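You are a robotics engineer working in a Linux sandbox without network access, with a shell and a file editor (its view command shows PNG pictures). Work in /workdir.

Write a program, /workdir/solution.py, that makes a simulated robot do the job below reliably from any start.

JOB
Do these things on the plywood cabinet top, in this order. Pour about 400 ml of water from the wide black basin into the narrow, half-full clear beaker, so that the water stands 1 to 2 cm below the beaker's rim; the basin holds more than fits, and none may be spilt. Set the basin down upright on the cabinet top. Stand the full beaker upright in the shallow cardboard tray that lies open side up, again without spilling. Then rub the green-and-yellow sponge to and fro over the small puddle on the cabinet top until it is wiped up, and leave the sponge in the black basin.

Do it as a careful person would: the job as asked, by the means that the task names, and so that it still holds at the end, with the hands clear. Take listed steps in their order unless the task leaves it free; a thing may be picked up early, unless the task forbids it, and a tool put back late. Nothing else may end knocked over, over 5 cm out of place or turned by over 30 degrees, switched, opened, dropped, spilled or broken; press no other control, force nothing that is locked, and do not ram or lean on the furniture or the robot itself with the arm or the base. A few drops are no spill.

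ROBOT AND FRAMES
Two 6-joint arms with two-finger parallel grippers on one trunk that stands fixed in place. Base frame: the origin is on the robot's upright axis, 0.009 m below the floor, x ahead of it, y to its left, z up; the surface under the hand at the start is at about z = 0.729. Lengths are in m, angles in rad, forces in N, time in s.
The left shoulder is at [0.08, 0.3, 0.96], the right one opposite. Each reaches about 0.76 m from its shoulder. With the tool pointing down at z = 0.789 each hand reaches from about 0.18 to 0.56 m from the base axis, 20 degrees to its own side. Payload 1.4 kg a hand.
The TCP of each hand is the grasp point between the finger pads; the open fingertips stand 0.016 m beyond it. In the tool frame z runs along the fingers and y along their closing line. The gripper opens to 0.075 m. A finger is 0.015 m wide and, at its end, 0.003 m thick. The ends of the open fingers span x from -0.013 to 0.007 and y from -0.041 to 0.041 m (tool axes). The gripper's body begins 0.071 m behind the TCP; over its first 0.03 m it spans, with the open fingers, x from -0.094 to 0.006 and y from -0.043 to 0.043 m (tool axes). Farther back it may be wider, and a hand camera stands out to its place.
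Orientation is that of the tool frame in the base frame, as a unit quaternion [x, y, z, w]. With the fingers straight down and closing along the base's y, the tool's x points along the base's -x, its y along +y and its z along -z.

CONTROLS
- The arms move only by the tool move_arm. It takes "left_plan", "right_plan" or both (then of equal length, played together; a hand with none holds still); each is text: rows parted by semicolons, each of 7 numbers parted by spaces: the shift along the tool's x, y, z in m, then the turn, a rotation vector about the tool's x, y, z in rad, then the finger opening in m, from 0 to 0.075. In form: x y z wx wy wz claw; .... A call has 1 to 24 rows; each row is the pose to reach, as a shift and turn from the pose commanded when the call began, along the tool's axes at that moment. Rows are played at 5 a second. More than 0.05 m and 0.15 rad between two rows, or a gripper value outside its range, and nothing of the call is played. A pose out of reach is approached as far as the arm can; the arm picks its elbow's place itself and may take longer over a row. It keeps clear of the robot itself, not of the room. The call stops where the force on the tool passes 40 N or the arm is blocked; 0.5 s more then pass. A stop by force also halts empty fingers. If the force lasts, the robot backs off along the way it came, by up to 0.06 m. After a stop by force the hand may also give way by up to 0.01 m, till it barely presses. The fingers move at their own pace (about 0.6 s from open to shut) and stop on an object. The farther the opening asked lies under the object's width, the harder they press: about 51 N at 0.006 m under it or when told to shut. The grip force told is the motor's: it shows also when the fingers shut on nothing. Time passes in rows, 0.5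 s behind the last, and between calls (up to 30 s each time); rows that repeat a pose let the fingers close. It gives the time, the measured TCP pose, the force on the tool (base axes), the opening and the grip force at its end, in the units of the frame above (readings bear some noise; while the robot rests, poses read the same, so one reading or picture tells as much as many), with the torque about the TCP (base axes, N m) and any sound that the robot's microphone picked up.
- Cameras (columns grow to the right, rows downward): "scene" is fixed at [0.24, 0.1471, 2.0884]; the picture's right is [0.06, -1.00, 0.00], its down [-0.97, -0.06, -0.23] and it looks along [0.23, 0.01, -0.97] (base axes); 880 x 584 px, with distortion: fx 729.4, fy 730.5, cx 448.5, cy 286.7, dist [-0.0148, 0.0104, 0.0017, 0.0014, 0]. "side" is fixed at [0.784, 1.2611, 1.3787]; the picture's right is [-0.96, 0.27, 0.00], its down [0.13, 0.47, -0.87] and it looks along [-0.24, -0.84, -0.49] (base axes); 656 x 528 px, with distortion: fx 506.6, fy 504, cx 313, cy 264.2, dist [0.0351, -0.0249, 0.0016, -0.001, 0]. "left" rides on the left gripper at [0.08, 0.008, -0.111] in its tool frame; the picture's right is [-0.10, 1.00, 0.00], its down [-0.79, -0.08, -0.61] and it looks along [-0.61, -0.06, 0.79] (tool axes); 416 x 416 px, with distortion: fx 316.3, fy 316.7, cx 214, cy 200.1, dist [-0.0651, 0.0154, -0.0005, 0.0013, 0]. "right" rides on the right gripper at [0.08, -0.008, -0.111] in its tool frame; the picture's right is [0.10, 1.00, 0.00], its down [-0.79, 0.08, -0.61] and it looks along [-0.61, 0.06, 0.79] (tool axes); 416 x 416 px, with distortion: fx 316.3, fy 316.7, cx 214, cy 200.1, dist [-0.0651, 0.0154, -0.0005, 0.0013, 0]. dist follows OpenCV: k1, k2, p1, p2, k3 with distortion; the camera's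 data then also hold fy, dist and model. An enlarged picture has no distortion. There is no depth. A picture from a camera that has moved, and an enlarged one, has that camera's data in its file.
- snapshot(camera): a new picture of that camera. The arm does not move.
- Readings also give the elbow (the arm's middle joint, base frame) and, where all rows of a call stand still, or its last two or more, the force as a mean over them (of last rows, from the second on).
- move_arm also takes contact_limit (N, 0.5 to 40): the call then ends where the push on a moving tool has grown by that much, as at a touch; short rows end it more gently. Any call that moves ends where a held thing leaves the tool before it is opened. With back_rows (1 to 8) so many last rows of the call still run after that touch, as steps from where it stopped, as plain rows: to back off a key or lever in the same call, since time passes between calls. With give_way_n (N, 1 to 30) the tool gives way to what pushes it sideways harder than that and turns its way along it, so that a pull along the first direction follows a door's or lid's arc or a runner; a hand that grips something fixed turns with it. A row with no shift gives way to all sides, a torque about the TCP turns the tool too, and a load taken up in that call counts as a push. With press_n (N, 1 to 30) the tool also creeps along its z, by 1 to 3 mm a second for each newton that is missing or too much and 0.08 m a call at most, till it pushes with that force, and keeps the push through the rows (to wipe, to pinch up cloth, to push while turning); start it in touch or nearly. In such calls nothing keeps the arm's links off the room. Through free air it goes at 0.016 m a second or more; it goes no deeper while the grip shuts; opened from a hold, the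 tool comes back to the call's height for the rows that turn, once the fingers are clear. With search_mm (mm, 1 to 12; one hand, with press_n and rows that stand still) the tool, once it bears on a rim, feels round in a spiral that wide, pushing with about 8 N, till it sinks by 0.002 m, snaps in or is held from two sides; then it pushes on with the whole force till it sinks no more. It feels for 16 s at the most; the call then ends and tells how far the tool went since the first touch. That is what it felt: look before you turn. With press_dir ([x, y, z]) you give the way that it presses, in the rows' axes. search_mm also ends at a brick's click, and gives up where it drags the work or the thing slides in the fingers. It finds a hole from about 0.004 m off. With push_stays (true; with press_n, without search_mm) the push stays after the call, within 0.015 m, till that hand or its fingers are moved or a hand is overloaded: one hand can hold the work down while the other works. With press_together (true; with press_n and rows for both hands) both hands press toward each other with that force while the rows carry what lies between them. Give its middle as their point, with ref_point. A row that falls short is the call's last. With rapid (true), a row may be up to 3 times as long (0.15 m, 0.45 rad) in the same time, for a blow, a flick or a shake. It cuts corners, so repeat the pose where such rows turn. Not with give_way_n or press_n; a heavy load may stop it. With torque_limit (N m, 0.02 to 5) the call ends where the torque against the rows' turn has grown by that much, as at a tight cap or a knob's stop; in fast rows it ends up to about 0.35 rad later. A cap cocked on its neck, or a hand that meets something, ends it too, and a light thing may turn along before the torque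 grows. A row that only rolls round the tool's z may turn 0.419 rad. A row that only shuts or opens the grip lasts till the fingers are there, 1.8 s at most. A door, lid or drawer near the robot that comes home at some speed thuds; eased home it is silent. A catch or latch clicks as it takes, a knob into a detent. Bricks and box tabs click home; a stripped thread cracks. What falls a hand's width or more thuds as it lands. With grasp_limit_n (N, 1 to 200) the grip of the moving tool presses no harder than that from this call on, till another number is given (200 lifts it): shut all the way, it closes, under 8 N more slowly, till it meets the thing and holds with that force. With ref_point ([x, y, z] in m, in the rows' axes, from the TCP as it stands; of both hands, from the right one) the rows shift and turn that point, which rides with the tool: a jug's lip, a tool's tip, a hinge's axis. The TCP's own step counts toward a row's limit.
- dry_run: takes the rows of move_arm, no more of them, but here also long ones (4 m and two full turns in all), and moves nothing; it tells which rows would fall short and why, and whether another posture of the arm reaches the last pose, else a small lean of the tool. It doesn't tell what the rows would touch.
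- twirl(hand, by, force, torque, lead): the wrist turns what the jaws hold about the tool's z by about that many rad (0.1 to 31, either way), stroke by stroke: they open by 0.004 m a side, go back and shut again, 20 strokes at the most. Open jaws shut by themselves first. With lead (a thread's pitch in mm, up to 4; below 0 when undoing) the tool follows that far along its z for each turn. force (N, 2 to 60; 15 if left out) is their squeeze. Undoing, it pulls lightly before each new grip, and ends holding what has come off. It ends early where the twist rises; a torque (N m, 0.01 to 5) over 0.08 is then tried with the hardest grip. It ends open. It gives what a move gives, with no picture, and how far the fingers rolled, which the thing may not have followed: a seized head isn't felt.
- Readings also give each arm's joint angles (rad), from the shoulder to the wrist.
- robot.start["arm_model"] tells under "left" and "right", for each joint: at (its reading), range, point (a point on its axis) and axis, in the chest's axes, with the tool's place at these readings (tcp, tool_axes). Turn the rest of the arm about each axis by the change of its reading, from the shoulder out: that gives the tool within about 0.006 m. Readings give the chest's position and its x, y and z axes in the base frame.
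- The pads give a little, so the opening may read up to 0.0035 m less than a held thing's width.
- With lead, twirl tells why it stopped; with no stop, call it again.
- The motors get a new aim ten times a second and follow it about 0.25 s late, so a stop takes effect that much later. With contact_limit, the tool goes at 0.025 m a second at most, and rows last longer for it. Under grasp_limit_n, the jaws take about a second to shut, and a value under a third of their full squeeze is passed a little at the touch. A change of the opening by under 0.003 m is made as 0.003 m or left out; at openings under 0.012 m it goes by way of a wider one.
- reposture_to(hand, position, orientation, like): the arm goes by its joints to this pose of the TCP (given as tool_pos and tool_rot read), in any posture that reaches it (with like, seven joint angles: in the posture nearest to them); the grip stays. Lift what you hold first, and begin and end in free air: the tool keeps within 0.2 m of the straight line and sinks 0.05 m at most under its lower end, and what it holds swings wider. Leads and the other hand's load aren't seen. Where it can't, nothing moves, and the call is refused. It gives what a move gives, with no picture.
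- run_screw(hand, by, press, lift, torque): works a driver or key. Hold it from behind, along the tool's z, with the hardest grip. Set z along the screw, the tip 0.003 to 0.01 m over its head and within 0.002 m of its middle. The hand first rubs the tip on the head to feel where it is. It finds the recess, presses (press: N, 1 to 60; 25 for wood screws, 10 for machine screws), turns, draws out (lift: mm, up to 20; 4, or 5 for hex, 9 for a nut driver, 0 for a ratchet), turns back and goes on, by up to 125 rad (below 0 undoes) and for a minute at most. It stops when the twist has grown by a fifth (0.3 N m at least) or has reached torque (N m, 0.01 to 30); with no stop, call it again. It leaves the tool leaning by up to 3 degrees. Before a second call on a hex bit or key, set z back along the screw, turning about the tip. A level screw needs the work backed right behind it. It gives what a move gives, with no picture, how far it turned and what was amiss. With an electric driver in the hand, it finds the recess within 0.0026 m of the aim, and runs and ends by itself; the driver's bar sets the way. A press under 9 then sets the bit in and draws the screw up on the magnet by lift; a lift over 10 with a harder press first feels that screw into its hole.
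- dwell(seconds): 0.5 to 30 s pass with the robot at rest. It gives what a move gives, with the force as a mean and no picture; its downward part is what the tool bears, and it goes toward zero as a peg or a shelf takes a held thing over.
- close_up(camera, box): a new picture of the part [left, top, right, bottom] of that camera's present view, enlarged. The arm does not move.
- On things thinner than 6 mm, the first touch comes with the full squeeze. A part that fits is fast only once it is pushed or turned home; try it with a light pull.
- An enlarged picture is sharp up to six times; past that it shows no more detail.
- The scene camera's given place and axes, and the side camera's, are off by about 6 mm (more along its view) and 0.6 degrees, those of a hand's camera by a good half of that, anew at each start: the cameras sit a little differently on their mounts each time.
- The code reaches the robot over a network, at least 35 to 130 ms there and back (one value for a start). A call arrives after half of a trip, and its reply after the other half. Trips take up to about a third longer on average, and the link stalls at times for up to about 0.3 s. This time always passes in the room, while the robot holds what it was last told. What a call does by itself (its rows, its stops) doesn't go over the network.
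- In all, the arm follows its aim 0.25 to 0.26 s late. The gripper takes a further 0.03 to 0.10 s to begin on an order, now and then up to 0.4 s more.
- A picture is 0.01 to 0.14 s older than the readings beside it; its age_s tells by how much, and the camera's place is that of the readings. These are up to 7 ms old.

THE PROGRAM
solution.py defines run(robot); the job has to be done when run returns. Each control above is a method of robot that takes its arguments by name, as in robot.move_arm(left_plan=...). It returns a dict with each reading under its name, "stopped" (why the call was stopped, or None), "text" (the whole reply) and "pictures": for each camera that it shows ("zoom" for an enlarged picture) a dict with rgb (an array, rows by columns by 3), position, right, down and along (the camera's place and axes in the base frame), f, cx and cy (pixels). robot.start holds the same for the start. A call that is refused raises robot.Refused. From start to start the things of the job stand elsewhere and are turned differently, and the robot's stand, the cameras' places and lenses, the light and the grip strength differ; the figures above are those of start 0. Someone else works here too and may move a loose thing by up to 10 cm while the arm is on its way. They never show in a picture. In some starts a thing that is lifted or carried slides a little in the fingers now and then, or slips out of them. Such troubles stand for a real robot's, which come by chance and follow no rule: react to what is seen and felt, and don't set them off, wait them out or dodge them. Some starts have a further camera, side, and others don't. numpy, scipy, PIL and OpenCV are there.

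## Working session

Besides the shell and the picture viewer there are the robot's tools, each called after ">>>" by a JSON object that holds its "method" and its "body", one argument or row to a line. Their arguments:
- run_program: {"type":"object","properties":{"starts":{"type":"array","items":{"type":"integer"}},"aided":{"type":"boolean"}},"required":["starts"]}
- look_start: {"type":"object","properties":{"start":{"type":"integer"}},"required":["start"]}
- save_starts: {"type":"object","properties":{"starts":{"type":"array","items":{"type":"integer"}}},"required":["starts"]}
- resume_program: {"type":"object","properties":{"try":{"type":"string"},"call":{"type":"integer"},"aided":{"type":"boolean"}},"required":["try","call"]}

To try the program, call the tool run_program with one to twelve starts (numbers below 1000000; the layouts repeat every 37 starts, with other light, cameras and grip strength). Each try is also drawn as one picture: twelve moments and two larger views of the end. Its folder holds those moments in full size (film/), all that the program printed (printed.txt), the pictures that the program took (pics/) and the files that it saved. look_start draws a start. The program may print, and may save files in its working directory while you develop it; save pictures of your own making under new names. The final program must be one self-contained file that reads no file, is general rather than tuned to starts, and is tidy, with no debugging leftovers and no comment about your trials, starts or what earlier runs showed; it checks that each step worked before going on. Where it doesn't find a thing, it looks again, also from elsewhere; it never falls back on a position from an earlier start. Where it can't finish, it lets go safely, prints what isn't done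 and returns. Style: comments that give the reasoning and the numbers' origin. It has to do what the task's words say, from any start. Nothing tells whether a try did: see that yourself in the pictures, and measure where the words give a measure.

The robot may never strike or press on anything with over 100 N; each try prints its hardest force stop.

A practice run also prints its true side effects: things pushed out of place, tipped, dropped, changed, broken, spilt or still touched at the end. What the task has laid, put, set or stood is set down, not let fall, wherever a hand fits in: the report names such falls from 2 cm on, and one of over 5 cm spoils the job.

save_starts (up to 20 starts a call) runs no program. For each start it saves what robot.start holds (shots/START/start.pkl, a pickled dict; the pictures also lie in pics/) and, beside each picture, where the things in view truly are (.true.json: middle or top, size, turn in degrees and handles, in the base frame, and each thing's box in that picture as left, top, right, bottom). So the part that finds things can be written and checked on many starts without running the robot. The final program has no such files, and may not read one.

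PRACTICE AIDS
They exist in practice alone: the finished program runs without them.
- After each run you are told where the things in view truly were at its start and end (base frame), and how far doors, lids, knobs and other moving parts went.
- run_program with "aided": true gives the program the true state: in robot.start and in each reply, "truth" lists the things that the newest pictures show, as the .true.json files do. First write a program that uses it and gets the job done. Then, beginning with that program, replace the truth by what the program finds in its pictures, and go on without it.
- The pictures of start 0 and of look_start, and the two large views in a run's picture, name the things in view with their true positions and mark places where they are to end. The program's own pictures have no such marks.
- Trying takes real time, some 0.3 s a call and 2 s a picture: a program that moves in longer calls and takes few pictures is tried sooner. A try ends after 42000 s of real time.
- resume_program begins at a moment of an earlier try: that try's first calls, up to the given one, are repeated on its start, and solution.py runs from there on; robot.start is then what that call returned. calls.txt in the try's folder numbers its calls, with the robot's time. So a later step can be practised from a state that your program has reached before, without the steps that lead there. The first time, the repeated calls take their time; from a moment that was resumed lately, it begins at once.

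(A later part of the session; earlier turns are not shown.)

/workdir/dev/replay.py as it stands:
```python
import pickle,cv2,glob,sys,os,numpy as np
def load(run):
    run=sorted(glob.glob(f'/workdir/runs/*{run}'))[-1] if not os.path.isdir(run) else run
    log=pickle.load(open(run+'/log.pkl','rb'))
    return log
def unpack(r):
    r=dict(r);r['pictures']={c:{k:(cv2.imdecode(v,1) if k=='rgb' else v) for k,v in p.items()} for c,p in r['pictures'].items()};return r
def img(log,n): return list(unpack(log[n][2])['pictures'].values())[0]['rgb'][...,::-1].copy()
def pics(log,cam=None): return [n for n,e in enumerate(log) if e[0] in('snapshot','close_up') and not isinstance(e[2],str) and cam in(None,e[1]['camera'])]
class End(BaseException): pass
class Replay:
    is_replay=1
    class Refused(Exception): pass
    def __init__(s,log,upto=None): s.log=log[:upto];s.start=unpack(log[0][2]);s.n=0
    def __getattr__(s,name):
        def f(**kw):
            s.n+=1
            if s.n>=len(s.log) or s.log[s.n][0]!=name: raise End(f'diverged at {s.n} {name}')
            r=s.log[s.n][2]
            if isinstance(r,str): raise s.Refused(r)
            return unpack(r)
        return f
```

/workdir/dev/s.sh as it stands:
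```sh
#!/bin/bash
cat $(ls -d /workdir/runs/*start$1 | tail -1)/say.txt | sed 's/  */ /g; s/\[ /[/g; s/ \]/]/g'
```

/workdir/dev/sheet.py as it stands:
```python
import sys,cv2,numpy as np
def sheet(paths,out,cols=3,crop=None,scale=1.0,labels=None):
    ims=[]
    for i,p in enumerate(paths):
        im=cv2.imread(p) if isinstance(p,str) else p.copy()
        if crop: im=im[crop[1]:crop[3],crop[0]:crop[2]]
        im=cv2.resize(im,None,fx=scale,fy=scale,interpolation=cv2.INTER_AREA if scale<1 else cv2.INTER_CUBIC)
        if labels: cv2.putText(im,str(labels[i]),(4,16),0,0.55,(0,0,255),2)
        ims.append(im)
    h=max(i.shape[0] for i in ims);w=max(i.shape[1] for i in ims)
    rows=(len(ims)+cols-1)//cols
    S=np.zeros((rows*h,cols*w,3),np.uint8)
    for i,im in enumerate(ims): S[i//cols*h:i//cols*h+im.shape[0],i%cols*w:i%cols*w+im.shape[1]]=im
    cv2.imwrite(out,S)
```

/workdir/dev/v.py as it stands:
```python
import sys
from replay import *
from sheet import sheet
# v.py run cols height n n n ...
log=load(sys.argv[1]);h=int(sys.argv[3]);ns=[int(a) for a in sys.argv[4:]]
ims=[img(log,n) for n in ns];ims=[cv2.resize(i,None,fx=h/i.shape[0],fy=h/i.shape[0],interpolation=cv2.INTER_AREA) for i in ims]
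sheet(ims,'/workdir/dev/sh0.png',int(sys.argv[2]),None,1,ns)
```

>>> {"method": "run_program", "body": {
  "starts": [19],
  "aided": true
}}

```text
start 19: the program ran to its end; ended at 149 s after 105 calls; force stops 0; side effects: spilled 58 ml or g; sponge was laid on the spill, not wiped over it; something was spilt; picture: runs/008_start19/film.png
truly, at the start (base frame, m): black plastic basin middle [0.686, 0.126, 0.781], turned -115.0 degrees; milky plastic beaker middle [0.529, -0.079, 0.797], turned 28.0 degrees; plywood cabinet top top [0.728, 0.196, 0.727], turned -90.0 degrees; hollow top [0.595, -0.356, 0.731], turned -15.0 degrees; sponge middle [0.447, 0.178, 0.744]; left side wall middle [0.483, -0.327, 0.747], turned to 82.4 degrees (shut 90.0, open 0.0); near end wall middle [0.352, 0.364, 0.738], turned to -8.5 degrees (shut 90.0, open 0.0); near left corner tab middle [0.362, 0.238, 0.738], turned to 0.0 degrees (shut 92.0, open 0.0); near end wall middle [0.351, 0.361, 0.733], turned to 0.0 degrees (shut 90.0, open 0.0); near left corner tab middle [0.363, 0.236, 0.733], turned to -0.0 degrees (shut 92.0, open 0.0); near end wall middle [0.352, 0.362, 0.731], turned to 0.0 degrees (shut 90.0, open 0.0); near left corner tab middle [0.361, 0.236, 0.731], turned to -0.0 degrees (shut 92.0, open 0.0); near left corner tab middle [0.358, 0.239, 0.728], turned to 0.0 degrees (shut 92.0, open 0.0); near end wall middle [0.349, 0.365, 0.728], turned to 0.0 degrees (shut 90.0, open 0.0); left side wall middle [0.528, 0.246, 0.738], turned to -8.5 degrees (shut 90.0, open 0.0); flat tray blank middle [0.521, 0.373, 0.735], turned 93.0 degrees
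truly, at the end (base frame, m): black plastic basin middle [0.695, 0.13, 0.781], turned -110.0 degrees; milky plastic beaker middle [0.529, -0.079, 0.797], turned 28.0 degrees; plywood cabinet top top [0.728, 0.196, 0.727], turned -90.0 degrees; hollow top [0.595, -0.356, 0.731], turned -15.0 degrees; sponge middle [0.447, 0.178, 0.744]; far left corner tab middle [0.69, 0.258, 0.747], turned to -46.0 degrees (shut 92.0, open 0.0); far left corner tab middle [0.694, 0.251, 0.731], turned to -0.0 degrees (shut 92.0, open 0.0); far left corner tab middle [0.695, 0.258, 0.733], turned to -0.0 degrees (shut 92.0, open 0.0); left side wall middle [0.528, 0.246, 0.738], turned to -8.5 degrees (shut 90.0, open 0.0); left side wall middle [0.529, 0.245, 0.733], turned to -0.0 degrees (shut 90.0, open 0.0); left side wall middle [0.528, 0.242, 0.731], turned to -0.0 degrees (shut 90.0, open 0.0); left side wall middle [0.821, 0.195, 0.746], turned to 82.4 degrees (shut 90.0, open 0.0); right side wall middle [0.828, 0.193, 0.749], turned to 89.5 degrees (shut 90.0, open 0.0); far end wall middle [0.684, 0.383, 0.749], turned to -46.0 degrees (shut 90.0, open 0.0); far end wall middle [0.691, 0.377, 0.731], turned to 0.0 degrees (shut 90.0, open 0.0); far end wall middle [0.69, 0.384, 0.733], turned to 0.0 degrees (shut 90.0, open 0.0)
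truly, parts that move: left side wall turns from 90 (shut) to 0 (open) degrees: 82.4 at the start, 82.4 to 82.4 on the way, 82.4 at the end; near end wall turns from 90 (shut) to 0 (open) degrees: -8.5 at the start, -8.5 to -8.5 on the way, -8.5 at the end; near left corner tab turns from 92 (shut) to 0 (open) degrees: 0 at the start, 0 to 0 on the way, 0 at the end; near end wall turns from 90 (shut) to 0 (open) degrees: 0 at the start, 0 to 0 on the way, 0 at the end; near left corner tab turns from 92 (shut) to 0 (open) degrees: -0 at the start, -0 to -0 on the way, -0 at the end; near end wall turns from 90 (shut) to 0 (open) degrees: 0 at the start, 0 to 0 on the way, 0 at the end; near left corner tab turns from 92 (shut) to 0 (open) degrees: -0 at the start, -0 to -0 on the way, -0 at the end; near left corner tab turns from 92 (shut) to 0 (open) degrees: 0 at the start, 0 to 0 on the way, 0 at the end
```

```bash
cd /workdir/dev; ./s.sh 19; python3 -c "
from replay import *
log=load('start19');print([(n,log[n][1]['camera'][:2]) for n in pics(log) if n>30])"
```

```text
[30 54s] calib rms [1.4 0.8 0.6 1.2 1. 1.5 1. 0.5 0.9 0.7] top 0.7255 true [0.728, 0.196, 0.727] scene [0.1 -0.4 -0.9 -0.5 0. -0.8]
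[30 54s] right dq [0.3 0.8 -0.7 -4.7 -0.2 2.8] seat [-3.1 -2.7 -5.] tips [1.1 -35.7 1.3 42.2]
[30 54s] left dq [-0.3 0.9 -1. -2.5 -0.2 -1.8] seat [1.2 -0.6 -1.3] tips [3.7 -41.6 3.5 38.5]
[31 54s] margin 0.3069 pour -130.0 -135.0 0.4708
[31 54s] watch (30, -30, 0.36, np.float64(0.3610510417128894), np.float64(0.09121001717289588))
[40 66s] down dp [0. -1. -1.] dr [0.1 -0.3 0.2] bias [-0.1 0.6 0.3 -0.4 -0.2 0.2] o 0.0449 ('inhand', array([-0., 1., 2.]), 0, -115.0)
[42 68s] shut dp [5. -5. 4.] dr [-1.2 -1.4 -0.3] bias [-0.1 0.6 0.3 -0.4 -0.2 0.2] o 0.0049 ('inhand', array([5., 2., -2.]), 2, -112.0)
[44 70s] ff dp [7. -5. 0.] dr [-1.6 -1.7 0.2] bias [-0.1 0.6 0.3 -0.4 -0.2 0.2] o 0.0049 ('inhand', array([2., 3., -5.]), 2, -112.0)
[45 72s] up dp [-1. -3. -18.] dr [-0.8 0.7 0.3] bias [-0.1 0.6 0.3 -0.4 -0.2 0.2] o 0.0049 ('inhand', array([1., 4., -6.]), 5, -112.0)
[47 74s] settled dp [-1. 0. -1.] dr [0.1 0. -0.1] bias [-0. -0.8 -0.1 1. -0.6 1.] o 0.0049 ('inhand', array([1., 3., -6.]), 5, -112.0)
[49 78s] near dp [-1. 4. -2.] dr [0.6 0.6 0.6] bias [-0. -0.8 -0.1 1. -0.6 1.] o 0.0049 ('inhand', array([4., 5., -6.]), 5, -136.0)
[53 88s] 20 dp [-0. 2. -2.] dr [0.7 0.5 -0.1] bias [-0.1 -1. -0.2 0.6 -0.5 1.] o 0.0049 ('inhand', array([5., 3., -7.]), 24, -137.0)
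[57 93s] 26 dp [1. -1. 6.] dr [-0. 0. -0.3] bias [-0.1 -1. -0.2 0.6 -0.5 1.] o 0.0049 ('inhand', array([6., 3., -7.]), 30, -137.0)
[64 98s] 29 dp [2. 0. 6.] dr [0. -0.2 -0.] bias [-0.1 -1. -0.2 0.6 -0.5 1.] o 0.0049 ('inhand', array([6., 3., -7.]), 33, -137.0)
[68 103s] 32 dp [-0. 1. 4.] dr [0.1 -0.1 0.1] bias [-0.1 -1. -0.2 0.6 -0.5 1.] o 0.0046 ('inhand', array([6., 2., -6.]), 36, -137.0)
[72 107s] 35 dp [2. 0. 8.] dr [0. -0.2 -0.1] bias [-0.1 -1. -0.2 0.6 -0.5 1.] o 0.0046 ('inhand', array([5., 2., -6.]), 39, -138.0)
[76 112s] 38 dp [2. 1. 9.] dr [-0.1 -0.7 0.1] bias [-0.1 -1. -0.2 0.6 -0.5 1.] o 0.0046 ('inhand', array([6., 3., -6.]), 42, -137.0)
[80 117s] 41 dp [2. -0. 12.] dr [-0.1 -0.7 -0.2] bias [-0.1 -1. -0.2 0.6 -0.5 1.] o 0.0046 ('inhand', array([6., 3., -6.]), 45, -138.0)
[84 121s] 44 dp [1. 0. 13.] dr [-0.2 -0.9 0.2] bias [-0.1 -1. -0.2 0.6 -0.5 1.] o 0.0046 ('inhand', array([7., 2., -5.]), 48, -138.0)
[91 126s] 47 dp [1. 1. 14.] dr [-0.2 -0.9 0.1] bias [-0.1 -1. -0.2 0.6 -0.5 1.] o 0.0046 ('inhand', array([7., 3., -5.]), 51, -138.0)
[95 131s] 50 dp [-0. 1. 19.] dr [-0.4 -1. 0.3] bias [-0.1 -1. -0.2 0.6 -0.5 1.] o 0.0046 ('inhand', array([7., 3., -5.]), 54, -138.0)
[100 142s] back dp [3. -0. 7.] dr [-0.1 -0.9 0.] bias [0.1 0.8 -0. 0.9 -0.7 0.1] o 0.0046 ('inhand', array([5., 1., -4.]), 4, -111.0)
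[102 146s] down dp [4. -0. 7.] dr [-0.3 -0.6 0.2] bias [0.1 0.8 -0. 0.9 -0.7 0.1] o 0.0046 ('inhand', array([6., 0., -3.]), 3, -110.0)
[(31, 'sc'), (36, 'le'), (43, 'le'), (48, 'le'), (51, 'ri'), (55, 'ri'), (57, 'ri'), (58, 'si'), (59, 'sc'), (60, 'le'), (62, 'ri'), (64, 'ri'), (66, 'ri'), (68, 'ri'), (70, 'ri'), (72, 'ri'), (74, 'ri'), (76, 'ri'), (78, 'ri'), (80, 'ri'), (82, 'ri'), (84, 'ri'), (85, 'si'), (86, 'sc'), (87, 'le'), (89, 'ri'), (91, 'ri'), (93, 'ri'), (95, 'ri'), (97, 'ri'), (105, 'sc')]
```

```bash
cd /workdir/dev; python3 v.py start19 6 320 51 57 64 66 68 70 72 74 76 78 80 82 84 89 91 93 95 97; cp sh0.png sh1.png; python3 v.py start19 3 380 48 58 59 85 86 105
```

```text
(no output)
```

View /workdir/dev/sh1.png

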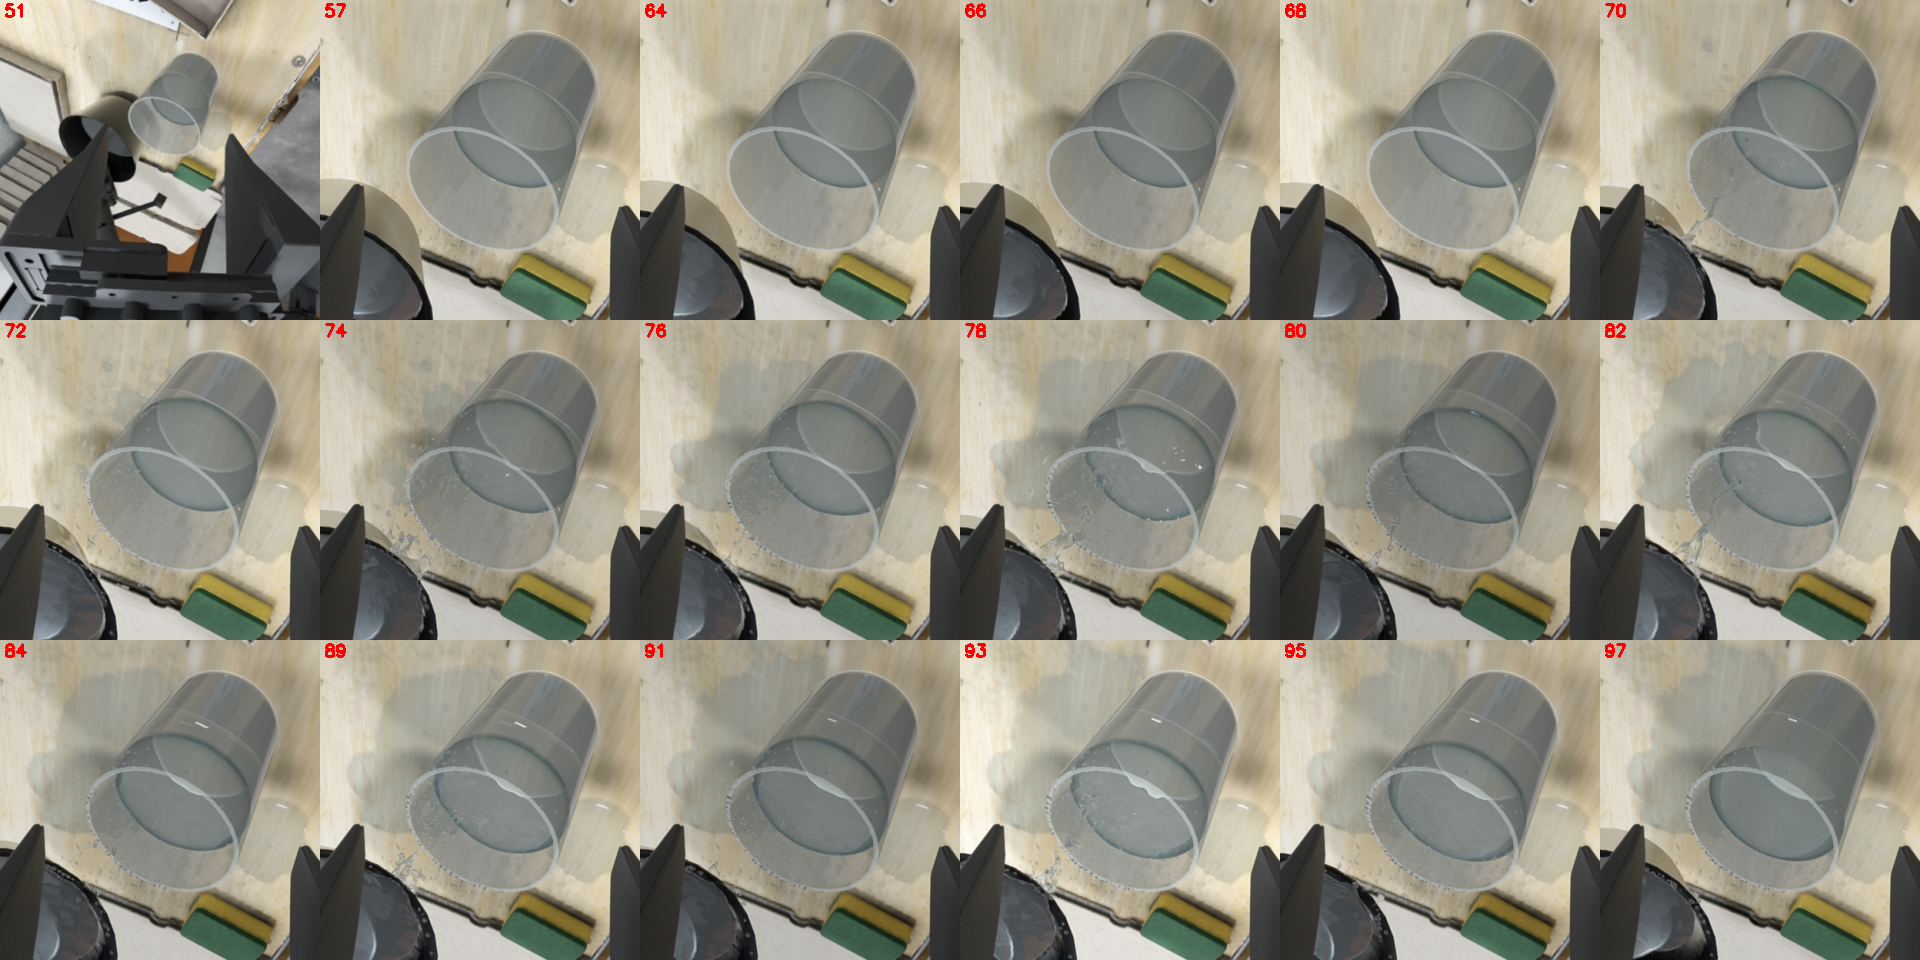

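View /workdir/dev/sh0.png

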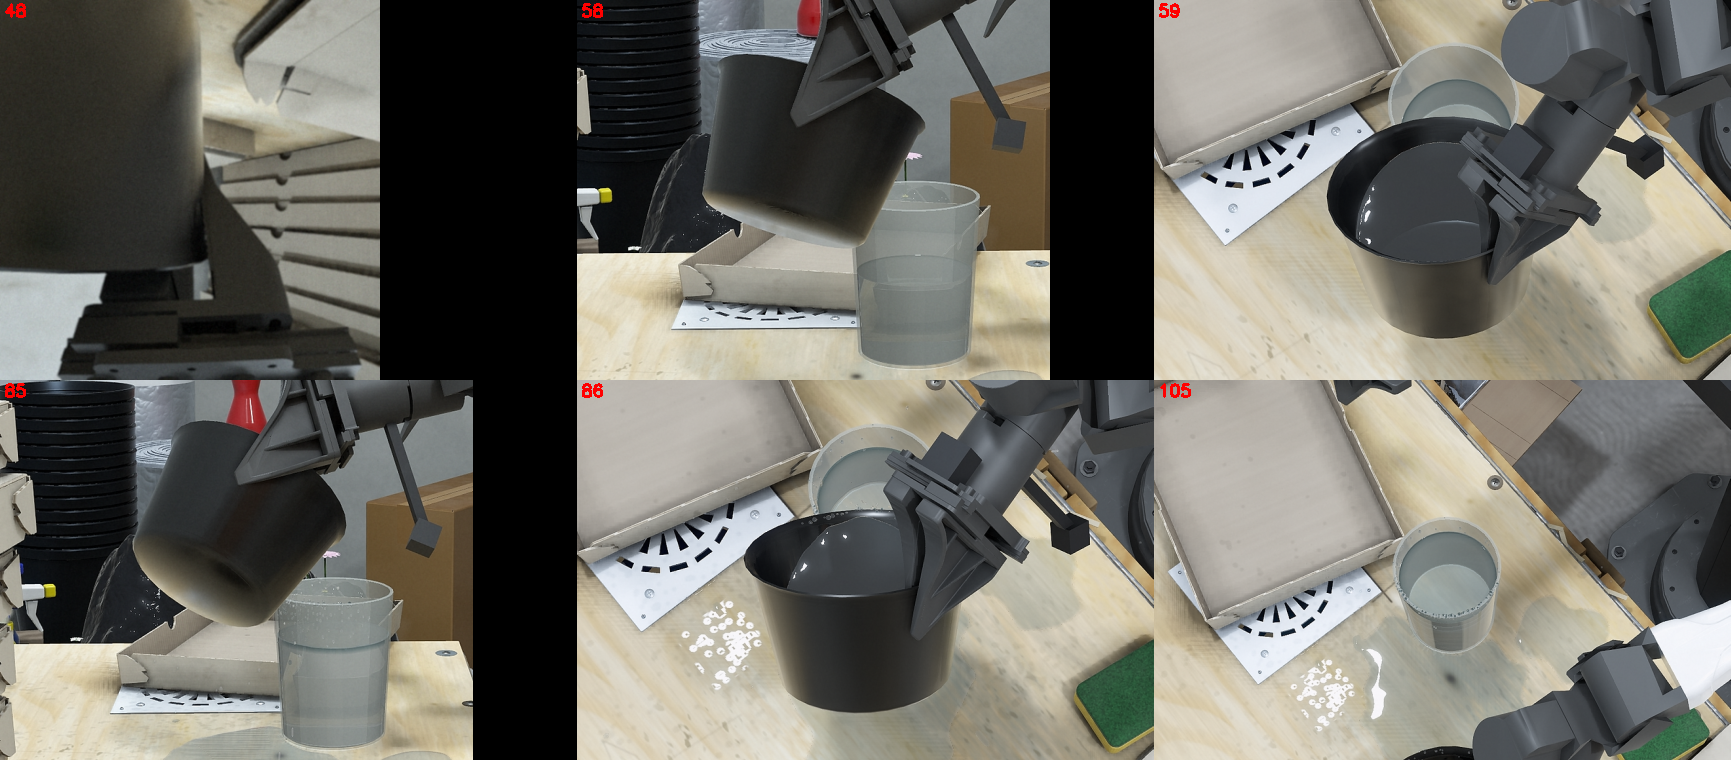

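```bash
cd /workdir; ls; ls dev dev/src; cat dev/mk.sh; cat dev/wrap.py; cat dev/src/10_geometry.py
```

```text
dev
pics
runs
shots
solution.py
start0
dev:
base0.py
bk.py
e1.py
e2.py
e3.py
e4.py
ed.py
fitm.py
fitm2.py
fitm3.py
kin.py
list.py
loc0.py
loc1.py
mk.sh
reach.py
reach2.py
replay.py
runs_005_start19.cal
runs_005_start35.cal
s.sh
sh0.png
sh1.png
sh2.png
sheet.py
sol.py
src
tips.py
v.py
wrap.py

dev/src:
10_geometry.py
20_arm.py
30_calib.py
40_vessel.py
#!/bin/bash
# mk.sh [experiment] : development build with the logging wrapper
cd /workdir/dev; cat src/*.py $1 wrap.py > sol.py && cp sol.py ../solution.py && python3 -c "import sol"


# ---- development wrapper: logs every call
import pickle as _pk, traceback as _tb
np.set_printoptions(suppress=True, linewidth=220, precision=4)
_OUT = []
def say(*a):
    _OUT.append('[%d %.0fs] ' % (_Proxy.n, _Proxy.clock) + ' '.join(str(np.round(x, 4)) if isinstance(x, (float, np.floating)) else str(x) for x in a))
def DBG(tag, v):
    f = globals().get('_dbg_' + tag)
    if f: f(v)
def truth(name):
    for t in _Proxy.truth or []:
        if name in t['name']: return t
class _Proxy:
    n = 0; clock = 0; truth = None
    def __init__(s, robot):
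        s._r = robot; s.start = robot.start; s.Refused = robot.Refused
        _Proxy.n = 0; _Proxy.truth = robot.start.get('truth')
        s.log = [('start', {}, s._pack(robot.start))]
    def _pack(s, r):
        r = dict(r)
        r['pictures'] = {c: {k: (cv2.imencode('.png', v)[1] if k == 'rgb' else v) for k, v in p.items()} for c, p in r.get('pictures', {}).items()}
        return r
    def __getattr__(s, name):
        def f(**kw):
            _Proxy.n += 1
            try: r = getattr(s._r, name)(**kw)
            except s.Refused as e:
                s.log.append((name, kw, str(e))); say('REFUSED', name, e); raise
            s.log.append((name, kw, s._pack(r)))
            _Proxy.clock = r.get('clock', _Proxy.clock); _Proxy.truth = r.get('truth')
            if r.get('stopped'): say('STOPPED', r['stopped'])
            for k in r:
                if 'reach' in k or 'sound' in k or 'heard' in k: say('NOTE', k, r[k])
            return r
        return f
_run = run
def run(robot):
    p = _Proxy(robot); _OUT.clear()
    try: _run(p)
    except BaseException as e:
        say(_tb.format_exc()); print('CRASH', repr(e))
    finally:
        if not getattr(robot, 'is_replay', 0) == 1:
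            _pk.dump(p.log, open('log.pkl', 'wb')); open('say.txt', 'w').write('\n'.join(_OUT) + '\n')
def _dbg_calib(v):
    sc, top, found = v['unpack'](v['fit'].x); e = v['fit'].fun[37:37 + 60 * len(v['sights'])] * 10
    say('calib rms', np.sqrt((e.reshape(-1, 60) ** 2).mean(1)).round(1), 'top', top, 'true', (truth('plywood') or {}).get('top'), 'scene', v['fit'].x[:6].round(1))
    for arm, (o, sh, m) in found.items():
        rays = v['tips'][arm]
        say('  ', arm.side, 'dq', np.degrees(o).round(1), 'seat', ((inv(arm.mount) @ m)[:3, 3] * 1e3).round(1), 'tips', rays is not None and (hit_level(arm.mount, rays, 0.0135)[:, :2] * 1e3).round(1).ravel())
def show(arm, tag=''):
    T = arm.now()
    say(tag, 'p', T[:3, 3], 'dp', ((T[:3, 3] - arm.aim[:3, 3]) * 1e3).round(1), 'dr', np.degrees(turn_vector(T[:3, :3] @ arm.aim[:3, :3].T)).round(1), 'F', arm.read('wrist_force'), 'M', arm.read('wrist_torque'), 'o', arm.read('opening'), arm.read('grip_force'), 'lag', np.degrees(arm.joints(arm.command) - arm.joints(arm.told())).round(1))
def side_look(rig, pts):
    w = View(rig.robot.start['pictures']['side']); p = w.project(pts)
    lo = np.clip(p.min(0), 0, [600, 480]); hi = np.clip(p.max(0), lo + 40, [656, 528])
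    rig.call('close_up', camera='side', box=[int(v) for v in (*lo, *hi)])
import cv2
import numpy as np
from scipy import ndimage
from scipy.optimize import least_squares
from scipy.spatial.transform import Rotation

UP = np.array([0.0, 0.0, 1.0])
DEG = np.pi / 180
inv = np.linalg.inv
norm = np.linalg.norm


class Trouble(Exception):
    """A step can't be finished; the text says why."""


# ------------------------------------------------------------------ geometry

def turn(vector):
    return cv2.Rodrigues(np.asarray(vector, float))[0]


def turn_vector(R):
    return Rotation.from_matrix(R).as_rotvec()


def rx(angle):
    return turn([angle, 0, 0])


def ry(angle):
    return turn([0, angle, 0])


def rz(angle):
    return turn([0, 0, angle])


def pose(position=(0, 0, 0), R=np.eye(3)):
    T = np.eye(4)
    T[:3, :3], T[:3, 3] = R, position
    return T


def small_pose(six):
    return pose(six[3:6], turn(six[:3]))


def apply(T, points):
    return np.asarray(points, float) @ T[:3, :3].T + T[:3, 3]


def raised(T, height):
    return pose(UP * height) @ T


def blend(A, B, share):
    R = A[:3, :3] @ turn(share * turn_vector(A[:3, :3].T @ B[:3, :3]))
    return pose(A[:3, 3] + share * (B[:3, 3] - A[:3, 3]), R)


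def apart(A, B):
    """Distance and angle between two poses."""
    return norm(B[:3, 3] - A[:3, 3]), norm(turn_vector(A[:3, :3].T @ B[:3, :3]))


def heading(angle):
    return np.stack([np.cos(angle), np.sin(angle), np.zeros_like(angle, float)], -1)


def ring(radius, height=0.0, count=36):
    return radius * heading(np.arange(count) * 2 * np.pi / count) + height * UP


def blur(image, sigma):
    return cv2.GaussianBlur(np.asarray(image, np.float32), (0, 0), sigma)


def disc(radius):
    size = 2 * int(round(radius)) + 1
    return cv2.getStructuringElement(cv2.MORPH_ELLIPSE, (size, size))


class Grid:
    """A level raster: rows run along the base's x, columns along its y."""

    def __init__(self, low, high, step):
        self.low, self.step = np.asarray(low, float)[:2], step
        axes = [np.arange(low[k], high[k], step) for k in (0, 1)]
        self.xy = np.stack(np.meshgrid(*axes, indexing="ij"), -1)

    @classmethod
    def around(cls, middle, reach, step):
        return cls(np.asarray(middle) - reach, np.asarray(middle) + reach, step)

    def at_height(self, z):
        return np.dstack([self.xy, np.full(self.xy.shape[:2], z)])

    def place(self, cells):
        return self.low + self.step * np.asarray(cells)

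    def cell(self, places):
        return (np.asarray(places)[..., :2] - self.low) / self.step

    def value(self, image, places):
        cells = np.moveaxis(self.cell(places), -1, 0)
        return ndimage.map_coordinates(np.asarray(image, float), cells, order=1)


class View:
    """A picture freed of its lens distortion, with the camera's pose."""

    def __init__(self, picture):
        self.K = np.array([[picture["f"], 0, picture["cx"]],
                           [0, picture.get("fy", picture["f"]), picture["cy"]], [0, 0, 1.0]])
        self.rgb = np.ascontiguousarray(picture["rgb"])
        if picture.get("dist") is not None:
            self.rgb = cv2.undistort(self.rgb, self.K, np.asarray(picture["dist"], float))
        axes = np.array([picture["right"], picture["down"], picture["along"]], float).T
        self.told = pose(picture["position"], Rotation.from_matrix(axes).as_matrix())
        self.pose = self.told

    def project(self, points):
        local = apply(inv(self.pose), points)
        return (local @ self.K.T)[..., :2] / np.maximum(local[..., 2:], 1e-3)

    def rays(self, pixels):
        """Directions in the camera's own axes."""
        pixels = np.asarray(pixels, float)
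        return np.concatenate([pixels, np.ones_like(pixels[..., :1])], -1) @ inv(self.K).T

    def shows(self, pixels):
        return ((pixels >= 1) & (pixels <= np.array(self.rgb.shape[1::-1]) - 2)).all(-1)

    def scale(self, point):
        """Pixels to the metre at that point's distance."""
        return self.K[0, 0] / max(apply(inv(self.pose), point)[2], 0.05)

    def sample(self, pixels, smooth=0.0):
        image = blur(self.rgb, smooth) if smooth > 0.4 else self.rgb.astype(np.float32)
        pixels = np.clip(pixels, -1e4, 1e4).astype(np.float32)
        return cv2.remap(image, pixels, None, cv2.INTER_LINEAR, borderMode=cv2.BORDER_REPLICATE)

    def flatten(self, grid, z):
        """The picture laid on the level plane z, and which cells of it are in view."""
        points = grid.at_height(z)
        pixels = self.project(points)
        smooth = 0.4 * grid.step * self.K[0, 0] / norm(points.mean((0, 1)) - self.pose[:3, 3])
        return self.sample(pixels, smooth), self.shows(pixels)


def hit_level(camera, rays, z):
    """Where rays, given in a camera's axes, meet the level plane z."""
    way = rays @ camera[:3, :3].T
    return camera[:3, 3] + way * (z - camera[2, 3]) / way[..., 2:]
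```

```bash
cd /workdir; cat dev/src/20_arm.py
```

```text
# ---------------------------------------------------------------------- arms

# Link lengths and joint ranges are those of robot.start["arm_model"], with all six joints
# counted the same way round on both arms.
SHOULDER = np.array([0.06, 0.3, 0.96])
LINKS = ([0, 0, 0.264], [-0.06, 0, 0.245], [0, 0, 0.074])
WRIST_TO_TCP = np.array([0.044, 0, 0.1663])
JOINT_LOW = np.array([-2.58, -1.536, 0.035, -1.536, -1.536, -2.059])
JOINT_HIGH = np.array([2.58, 2.059, 3.054, 1.536, 1.536, 2.059])
STRAIGHT_ELBOW = np.arctan2(0.06, 0.245)
FINGERS_DOWN = np.diag([-1.0, 1.0, -1.0])
WIDE_OPEN = 0.075
# N m per rad: a known load's torque over the angle by which each joint trails its command.
STIFFNESS = np.array([80.0, 80.0, 80.0, 10.0, 10.0, 10.0])
# Balls (x, y, z, radius in the tool frame) that cover the half-open fingers, the gripper's
# body, the wrist and the camera on its stalk.
HAND_BALLS = np.array([[x, side * y, z, r] for side in (1, -1) for x, y, z, r in (
    (-0.003, 0.03, 0.004, 0.014), (-0.016, 0.035, -0.035, 0.026), (-0.015, 0.04, -0.082, 0.03),
    (-0.072, 0.03, -0.082, 0.03))] + [[-0.044, 0, -0.125, 0.035], [-0.044, 0, -0.166, 0.04],
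                                      [0.035, 0, -0.118, 0.015], [0.085, 0, -0.117, 0.022]])


def tool_axes(azimuth, pitch=0.0, lean=0.0, roll=0.0):
    """Fingers down, then pitched toward the azimuth, leant to its left and rolled."""
    return rz(azimuth) @ rx(lean) @ ry(-pitch) @ FINGERS_DOWN @ rz(roll)


class Arm:
    """One arm. All poses are true ones: the calibrated joint offsets are handled in here."""

    def __init__(self, rig, side):
        self.rig, self.side = rig, side
        self.sign = 1 if side == "left" else -1
        self.shoulder = SHOULDER * [1, self.sign, 1]
        self.offsets = np.zeros(6)      # true minus read joint angles
        self.shift = np.zeros(3)        # true minus read place of the whole arm
        self.bias = np.zeros(6)         # commanded on top, against friction and unknown load
        self.load = np.zeros(4)         # what it carries: weight times (x, y, z, 1), tool frame
        self.command = self.told()
        self.aim = self.told()
        self.home = self.joints(self.told())
        self.claw = WIDE_OPEN
        self.mount = inv(self.told()) @ View(rig.robot.start["pictures"][side]).told

    def read(self, name):
        return np.asarray(self.rig.reply[f"{self.side}_{name}"], float)

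    def told(self):
        axes = Rotation.from_quat(self.read("tool_rot")).as_matrix()
        return pose(self.read("tool_pos") + self.shift, axes)

    def now(self):
        return self.forward(self.joints(self.told()) + self.offsets)

    def bearing(self, point):
        return np.arctan2(point[1] - self.shoulder[1], point[0] - self.shoulder[0])

    def chain(self, q):
        """The tool's pose, and a point on and the direction of each joint's axis."""
        R = rz(q[0])
        points, axes = [self.shoulder, self.shoulder + R @ [0.02, 0, 0]], [UP] + 3 * [R[:, 1]]
        for angle, link in zip(q[1:4], LINKS):
            R = R @ ry(angle)
            points.append(points[-1] + R @ link)
        axes.append(R[:, 0])
        R = R @ rx(q[4]) @ rz(q[5])
        T = pose(points[-1] + R @ WRIST_TO_TCP, R)
        return T, np.array(points + points[-1:]), np.array(axes + [R[:, 2]])

    def forward(self, q):
        return self.chain(q)[0]

    def joints(self, T):
        """Inverse kinematics, elbow up; out of reach the elbow comes out straight."""
        wrist = T[:3, 3] - T[:3, :3] @ WRIST_TO_TCP - self.shoulder
        swing = np.arctan2(wrist[1], wrist[0])
        M = rz(-swing) @ T[:3, :3]
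        pitch = np.arctan2(M[0, 2], M[2, 2]) % (2 * np.pi)
        out = np.hypot(*wrist[:2]) - 0.02 - LINKS[2][2] * np.sin(pitch)
        up = wrist[2] - LINKS[2][2] * np.cos(pitch)
        a, b = norm(LINKS[0]), norm(LINKS[1])
        bend = np.arccos(np.clip((out ** 2 + up ** 2 - a * a - b * b) / (2 * a * b), -1, 1))
        lift = np.arctan2(out, up) - np.arctan2(b * np.sin(bend), a + b * np.cos(bend))
        elbow = bend + STRAIGHT_ELBOW
        return np.array([swing, lift, elbow, pitch - lift - elbow,
                         -np.arcsin(np.clip(M[1, 2], -1, 1)), np.arctan2(M[1, 0], M[1, 1])])

    def margin(self, *poses):
        """Radians left to the nearest joint limit or, counted half, to a straight elbow."""
        q = np.array([self.joints(T) for T in poses])
        read = q - self.offsets
        return min((read - JOINT_LOW).min(), (JOINT_HIGH - read).min(),
                   (q[:, 2].min() - STRAIGHT_ELBOW) / 2)

    def balls(self, *poses):
        """Hand and arm in these poses as balls (x, y, z, radius), to check clearances."""
        found = []
        for T in poses:
            _, points, axes = self.chain(self.joints(T))
            links = np.r_[np.linspace(points[1], points[2], 4), np.linspace(points[2], points[3], 5),
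                          [points[4] - 0.05 * axes[4]]]
            found += [np.c_[apply(T, HAND_BALLS[:, :3]), HAND_BALLS[:, 3]],
                      np.c_[links, np.full(len(links), 0.045)]]
        return np.concatenate(found)

    def order(self, T, load):
        """The pose to command so that the soft arm, with this load, comes to rest at T."""
        q = self.joints(T)
        _, points, axes = self.chain(q)
        torque = (axes * np.cross((T @ load)[:3] - load[3] * points, UP)).sum(1)
        return self.forward(q - self.offsets + self.bias + torque / STIFFNESS)

    def play(self, path, load=None, **options):
        """One row for each pose, while the load changes evenly to the one given.

        Returns why the arm stopped early, or None.
        """
        loads = np.linspace(self.load, self.load if load is None else load, len(path) + 1)[1:]
        for first in range(0, len(path), 24):
            part = path[first:first + 24]
            goals = [self.order(T, load) for T, load in zip(part, loads[first:])]
            self.load = loads[first + len(part) - 1]
            steps = [inv(self.command) @ T for T in goals]
            plan = "; ".join(" ".join(f"{v:.5f}" for v in
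                                      [*S[:3, 3], *turn_vector(S[:3, :3]), self.claw])
                             for S in steps)
            reply = self.rig.call("move_arm", **{f"{self.side}_plan": plan}, **options)
            self.command, self.aim = goals[-1], part[-1]
            short = any("out of reach" in name for name in reply)
            if reply["stopped"] or short:
                self.command, self.aim, self.bias = self.told(), self.now(), np.zeros(6)
                return reply["stopped"] or "out of reach"
        return None

    def move(self, *goals, step=0.04, spin=0.12, ease=False, **options):
        """Straight lines, at `step` m and `spin` rad a row; `ease` starts and stops softly."""
        path, start = [], self.aim
        for goal in goals:
            distance, angle = apart(start, goal)
            rows = int(max(distance / step, angle / spin) * (np.pi / 2 if ease else 1)) + 1
            shares = np.arange(1, rows + 1) / rows
            if ease:
                shares = (1 - np.cos(np.pi * shares)) / 2
            path += [blend(start, goal, share) for share in shares]
            start = goal
        return self.play(path, **options)

    def travel(self, goal):
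        """Through free air by the joints, which can't run into a limit on the way."""
        a, b, path = self.joints(self.aim), self.joints(goal), []
        floor = min(self.aim[2, 3], goal[2, 3])
        for share in np.linspace(0, 1, int(np.abs(b - a).max() / 0.35) + 2)[1:]:
            q = a + share * (b - a)
            tcp = self.forward(q)[:3, 3]
            q[1] -= max(floor - tcp[2], 0) / norm((tcp - self.shoulder)[:2])     # never dip
            path.append(self.forward(q))
        return self.move(*path, step=0.045, spin=0.14)

    def settle(self, rounds=2, gain=0.8):
        """Take out what the soft joints lag behind the aim."""
        for _ in range(rounds):
            lag = self.joints(self.aim) - self.joints(self.now())
            self.bias += np.clip(gain * lag, -0.03, 0.03)
            self.play([self.aim])

    def grip(self, opening, **options):
        self.claw = opening
        self.play([self.aim] * 2, **options)


class Rig:
    """The robot with its cameras."""

    def __init__(self, robot):
        self.robot, self.reply = robot, robot.start
        self.left, self.right = Arm(self, "left"), Arm(self, "right")
        self.arms = {"left": self.left, "right": self.right}
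        self.wide = {name: View(robot.start["pictures"][name]) for name in ("scene", *self.arms)}
        self.scene_pose = self.wide["scene"].told
        self.top = 0.72     # height of the cabinet top: the task's rough figure, till calibrated

    def call(self, control, **arguments):
        reply = getattr(self.robot, control)(**arguments)
        if "left_tool_pos" in reply:
            self.reply = reply
        return reply

    def camera_pose(self, name):
        arm = self.arms.get(name)
        return arm.now() @ arm.mount if arm else self.scene_pose

    def box_round(self, name, points):
        wide = self.wide[name]
        wide.pose = self.camera_pose(name)
        pixels, size = wide.project(points), np.array(wide.rgb.shape[1::-1])
        low = np.clip(pixels.min(0), 0, size - 40)
        return np.r_[low, np.clip(pixels.max(0), low + 40, size)]

    def look(self, name, points=None, box=None):
        """A new picture, enlarged round the points or the box if one is given."""
        if points is not None:
            box = self.box_round(name, points)
        if box is None:
            view = View(self.call("snapshot", camera=name)["pictures"][name])
        else:
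            reply = self.call("close_up", camera=name, box=[int(v) for v in box])
            view = View(reply["pictures"]["zoom"])
        view.pose = self.camera_pose(name)
        return view

    def park(self, arm):
        """Out to the arm's own side, where it hides nothing from the scene camera."""
        azimuth = 50 * DEG * arm.sign
        place = arm.shoulder + 0.28 * heading(azimuth) + 0.04 * UP
        arm.travel(pose(place, tool_axes(azimuth, 25 * DEG)))
```

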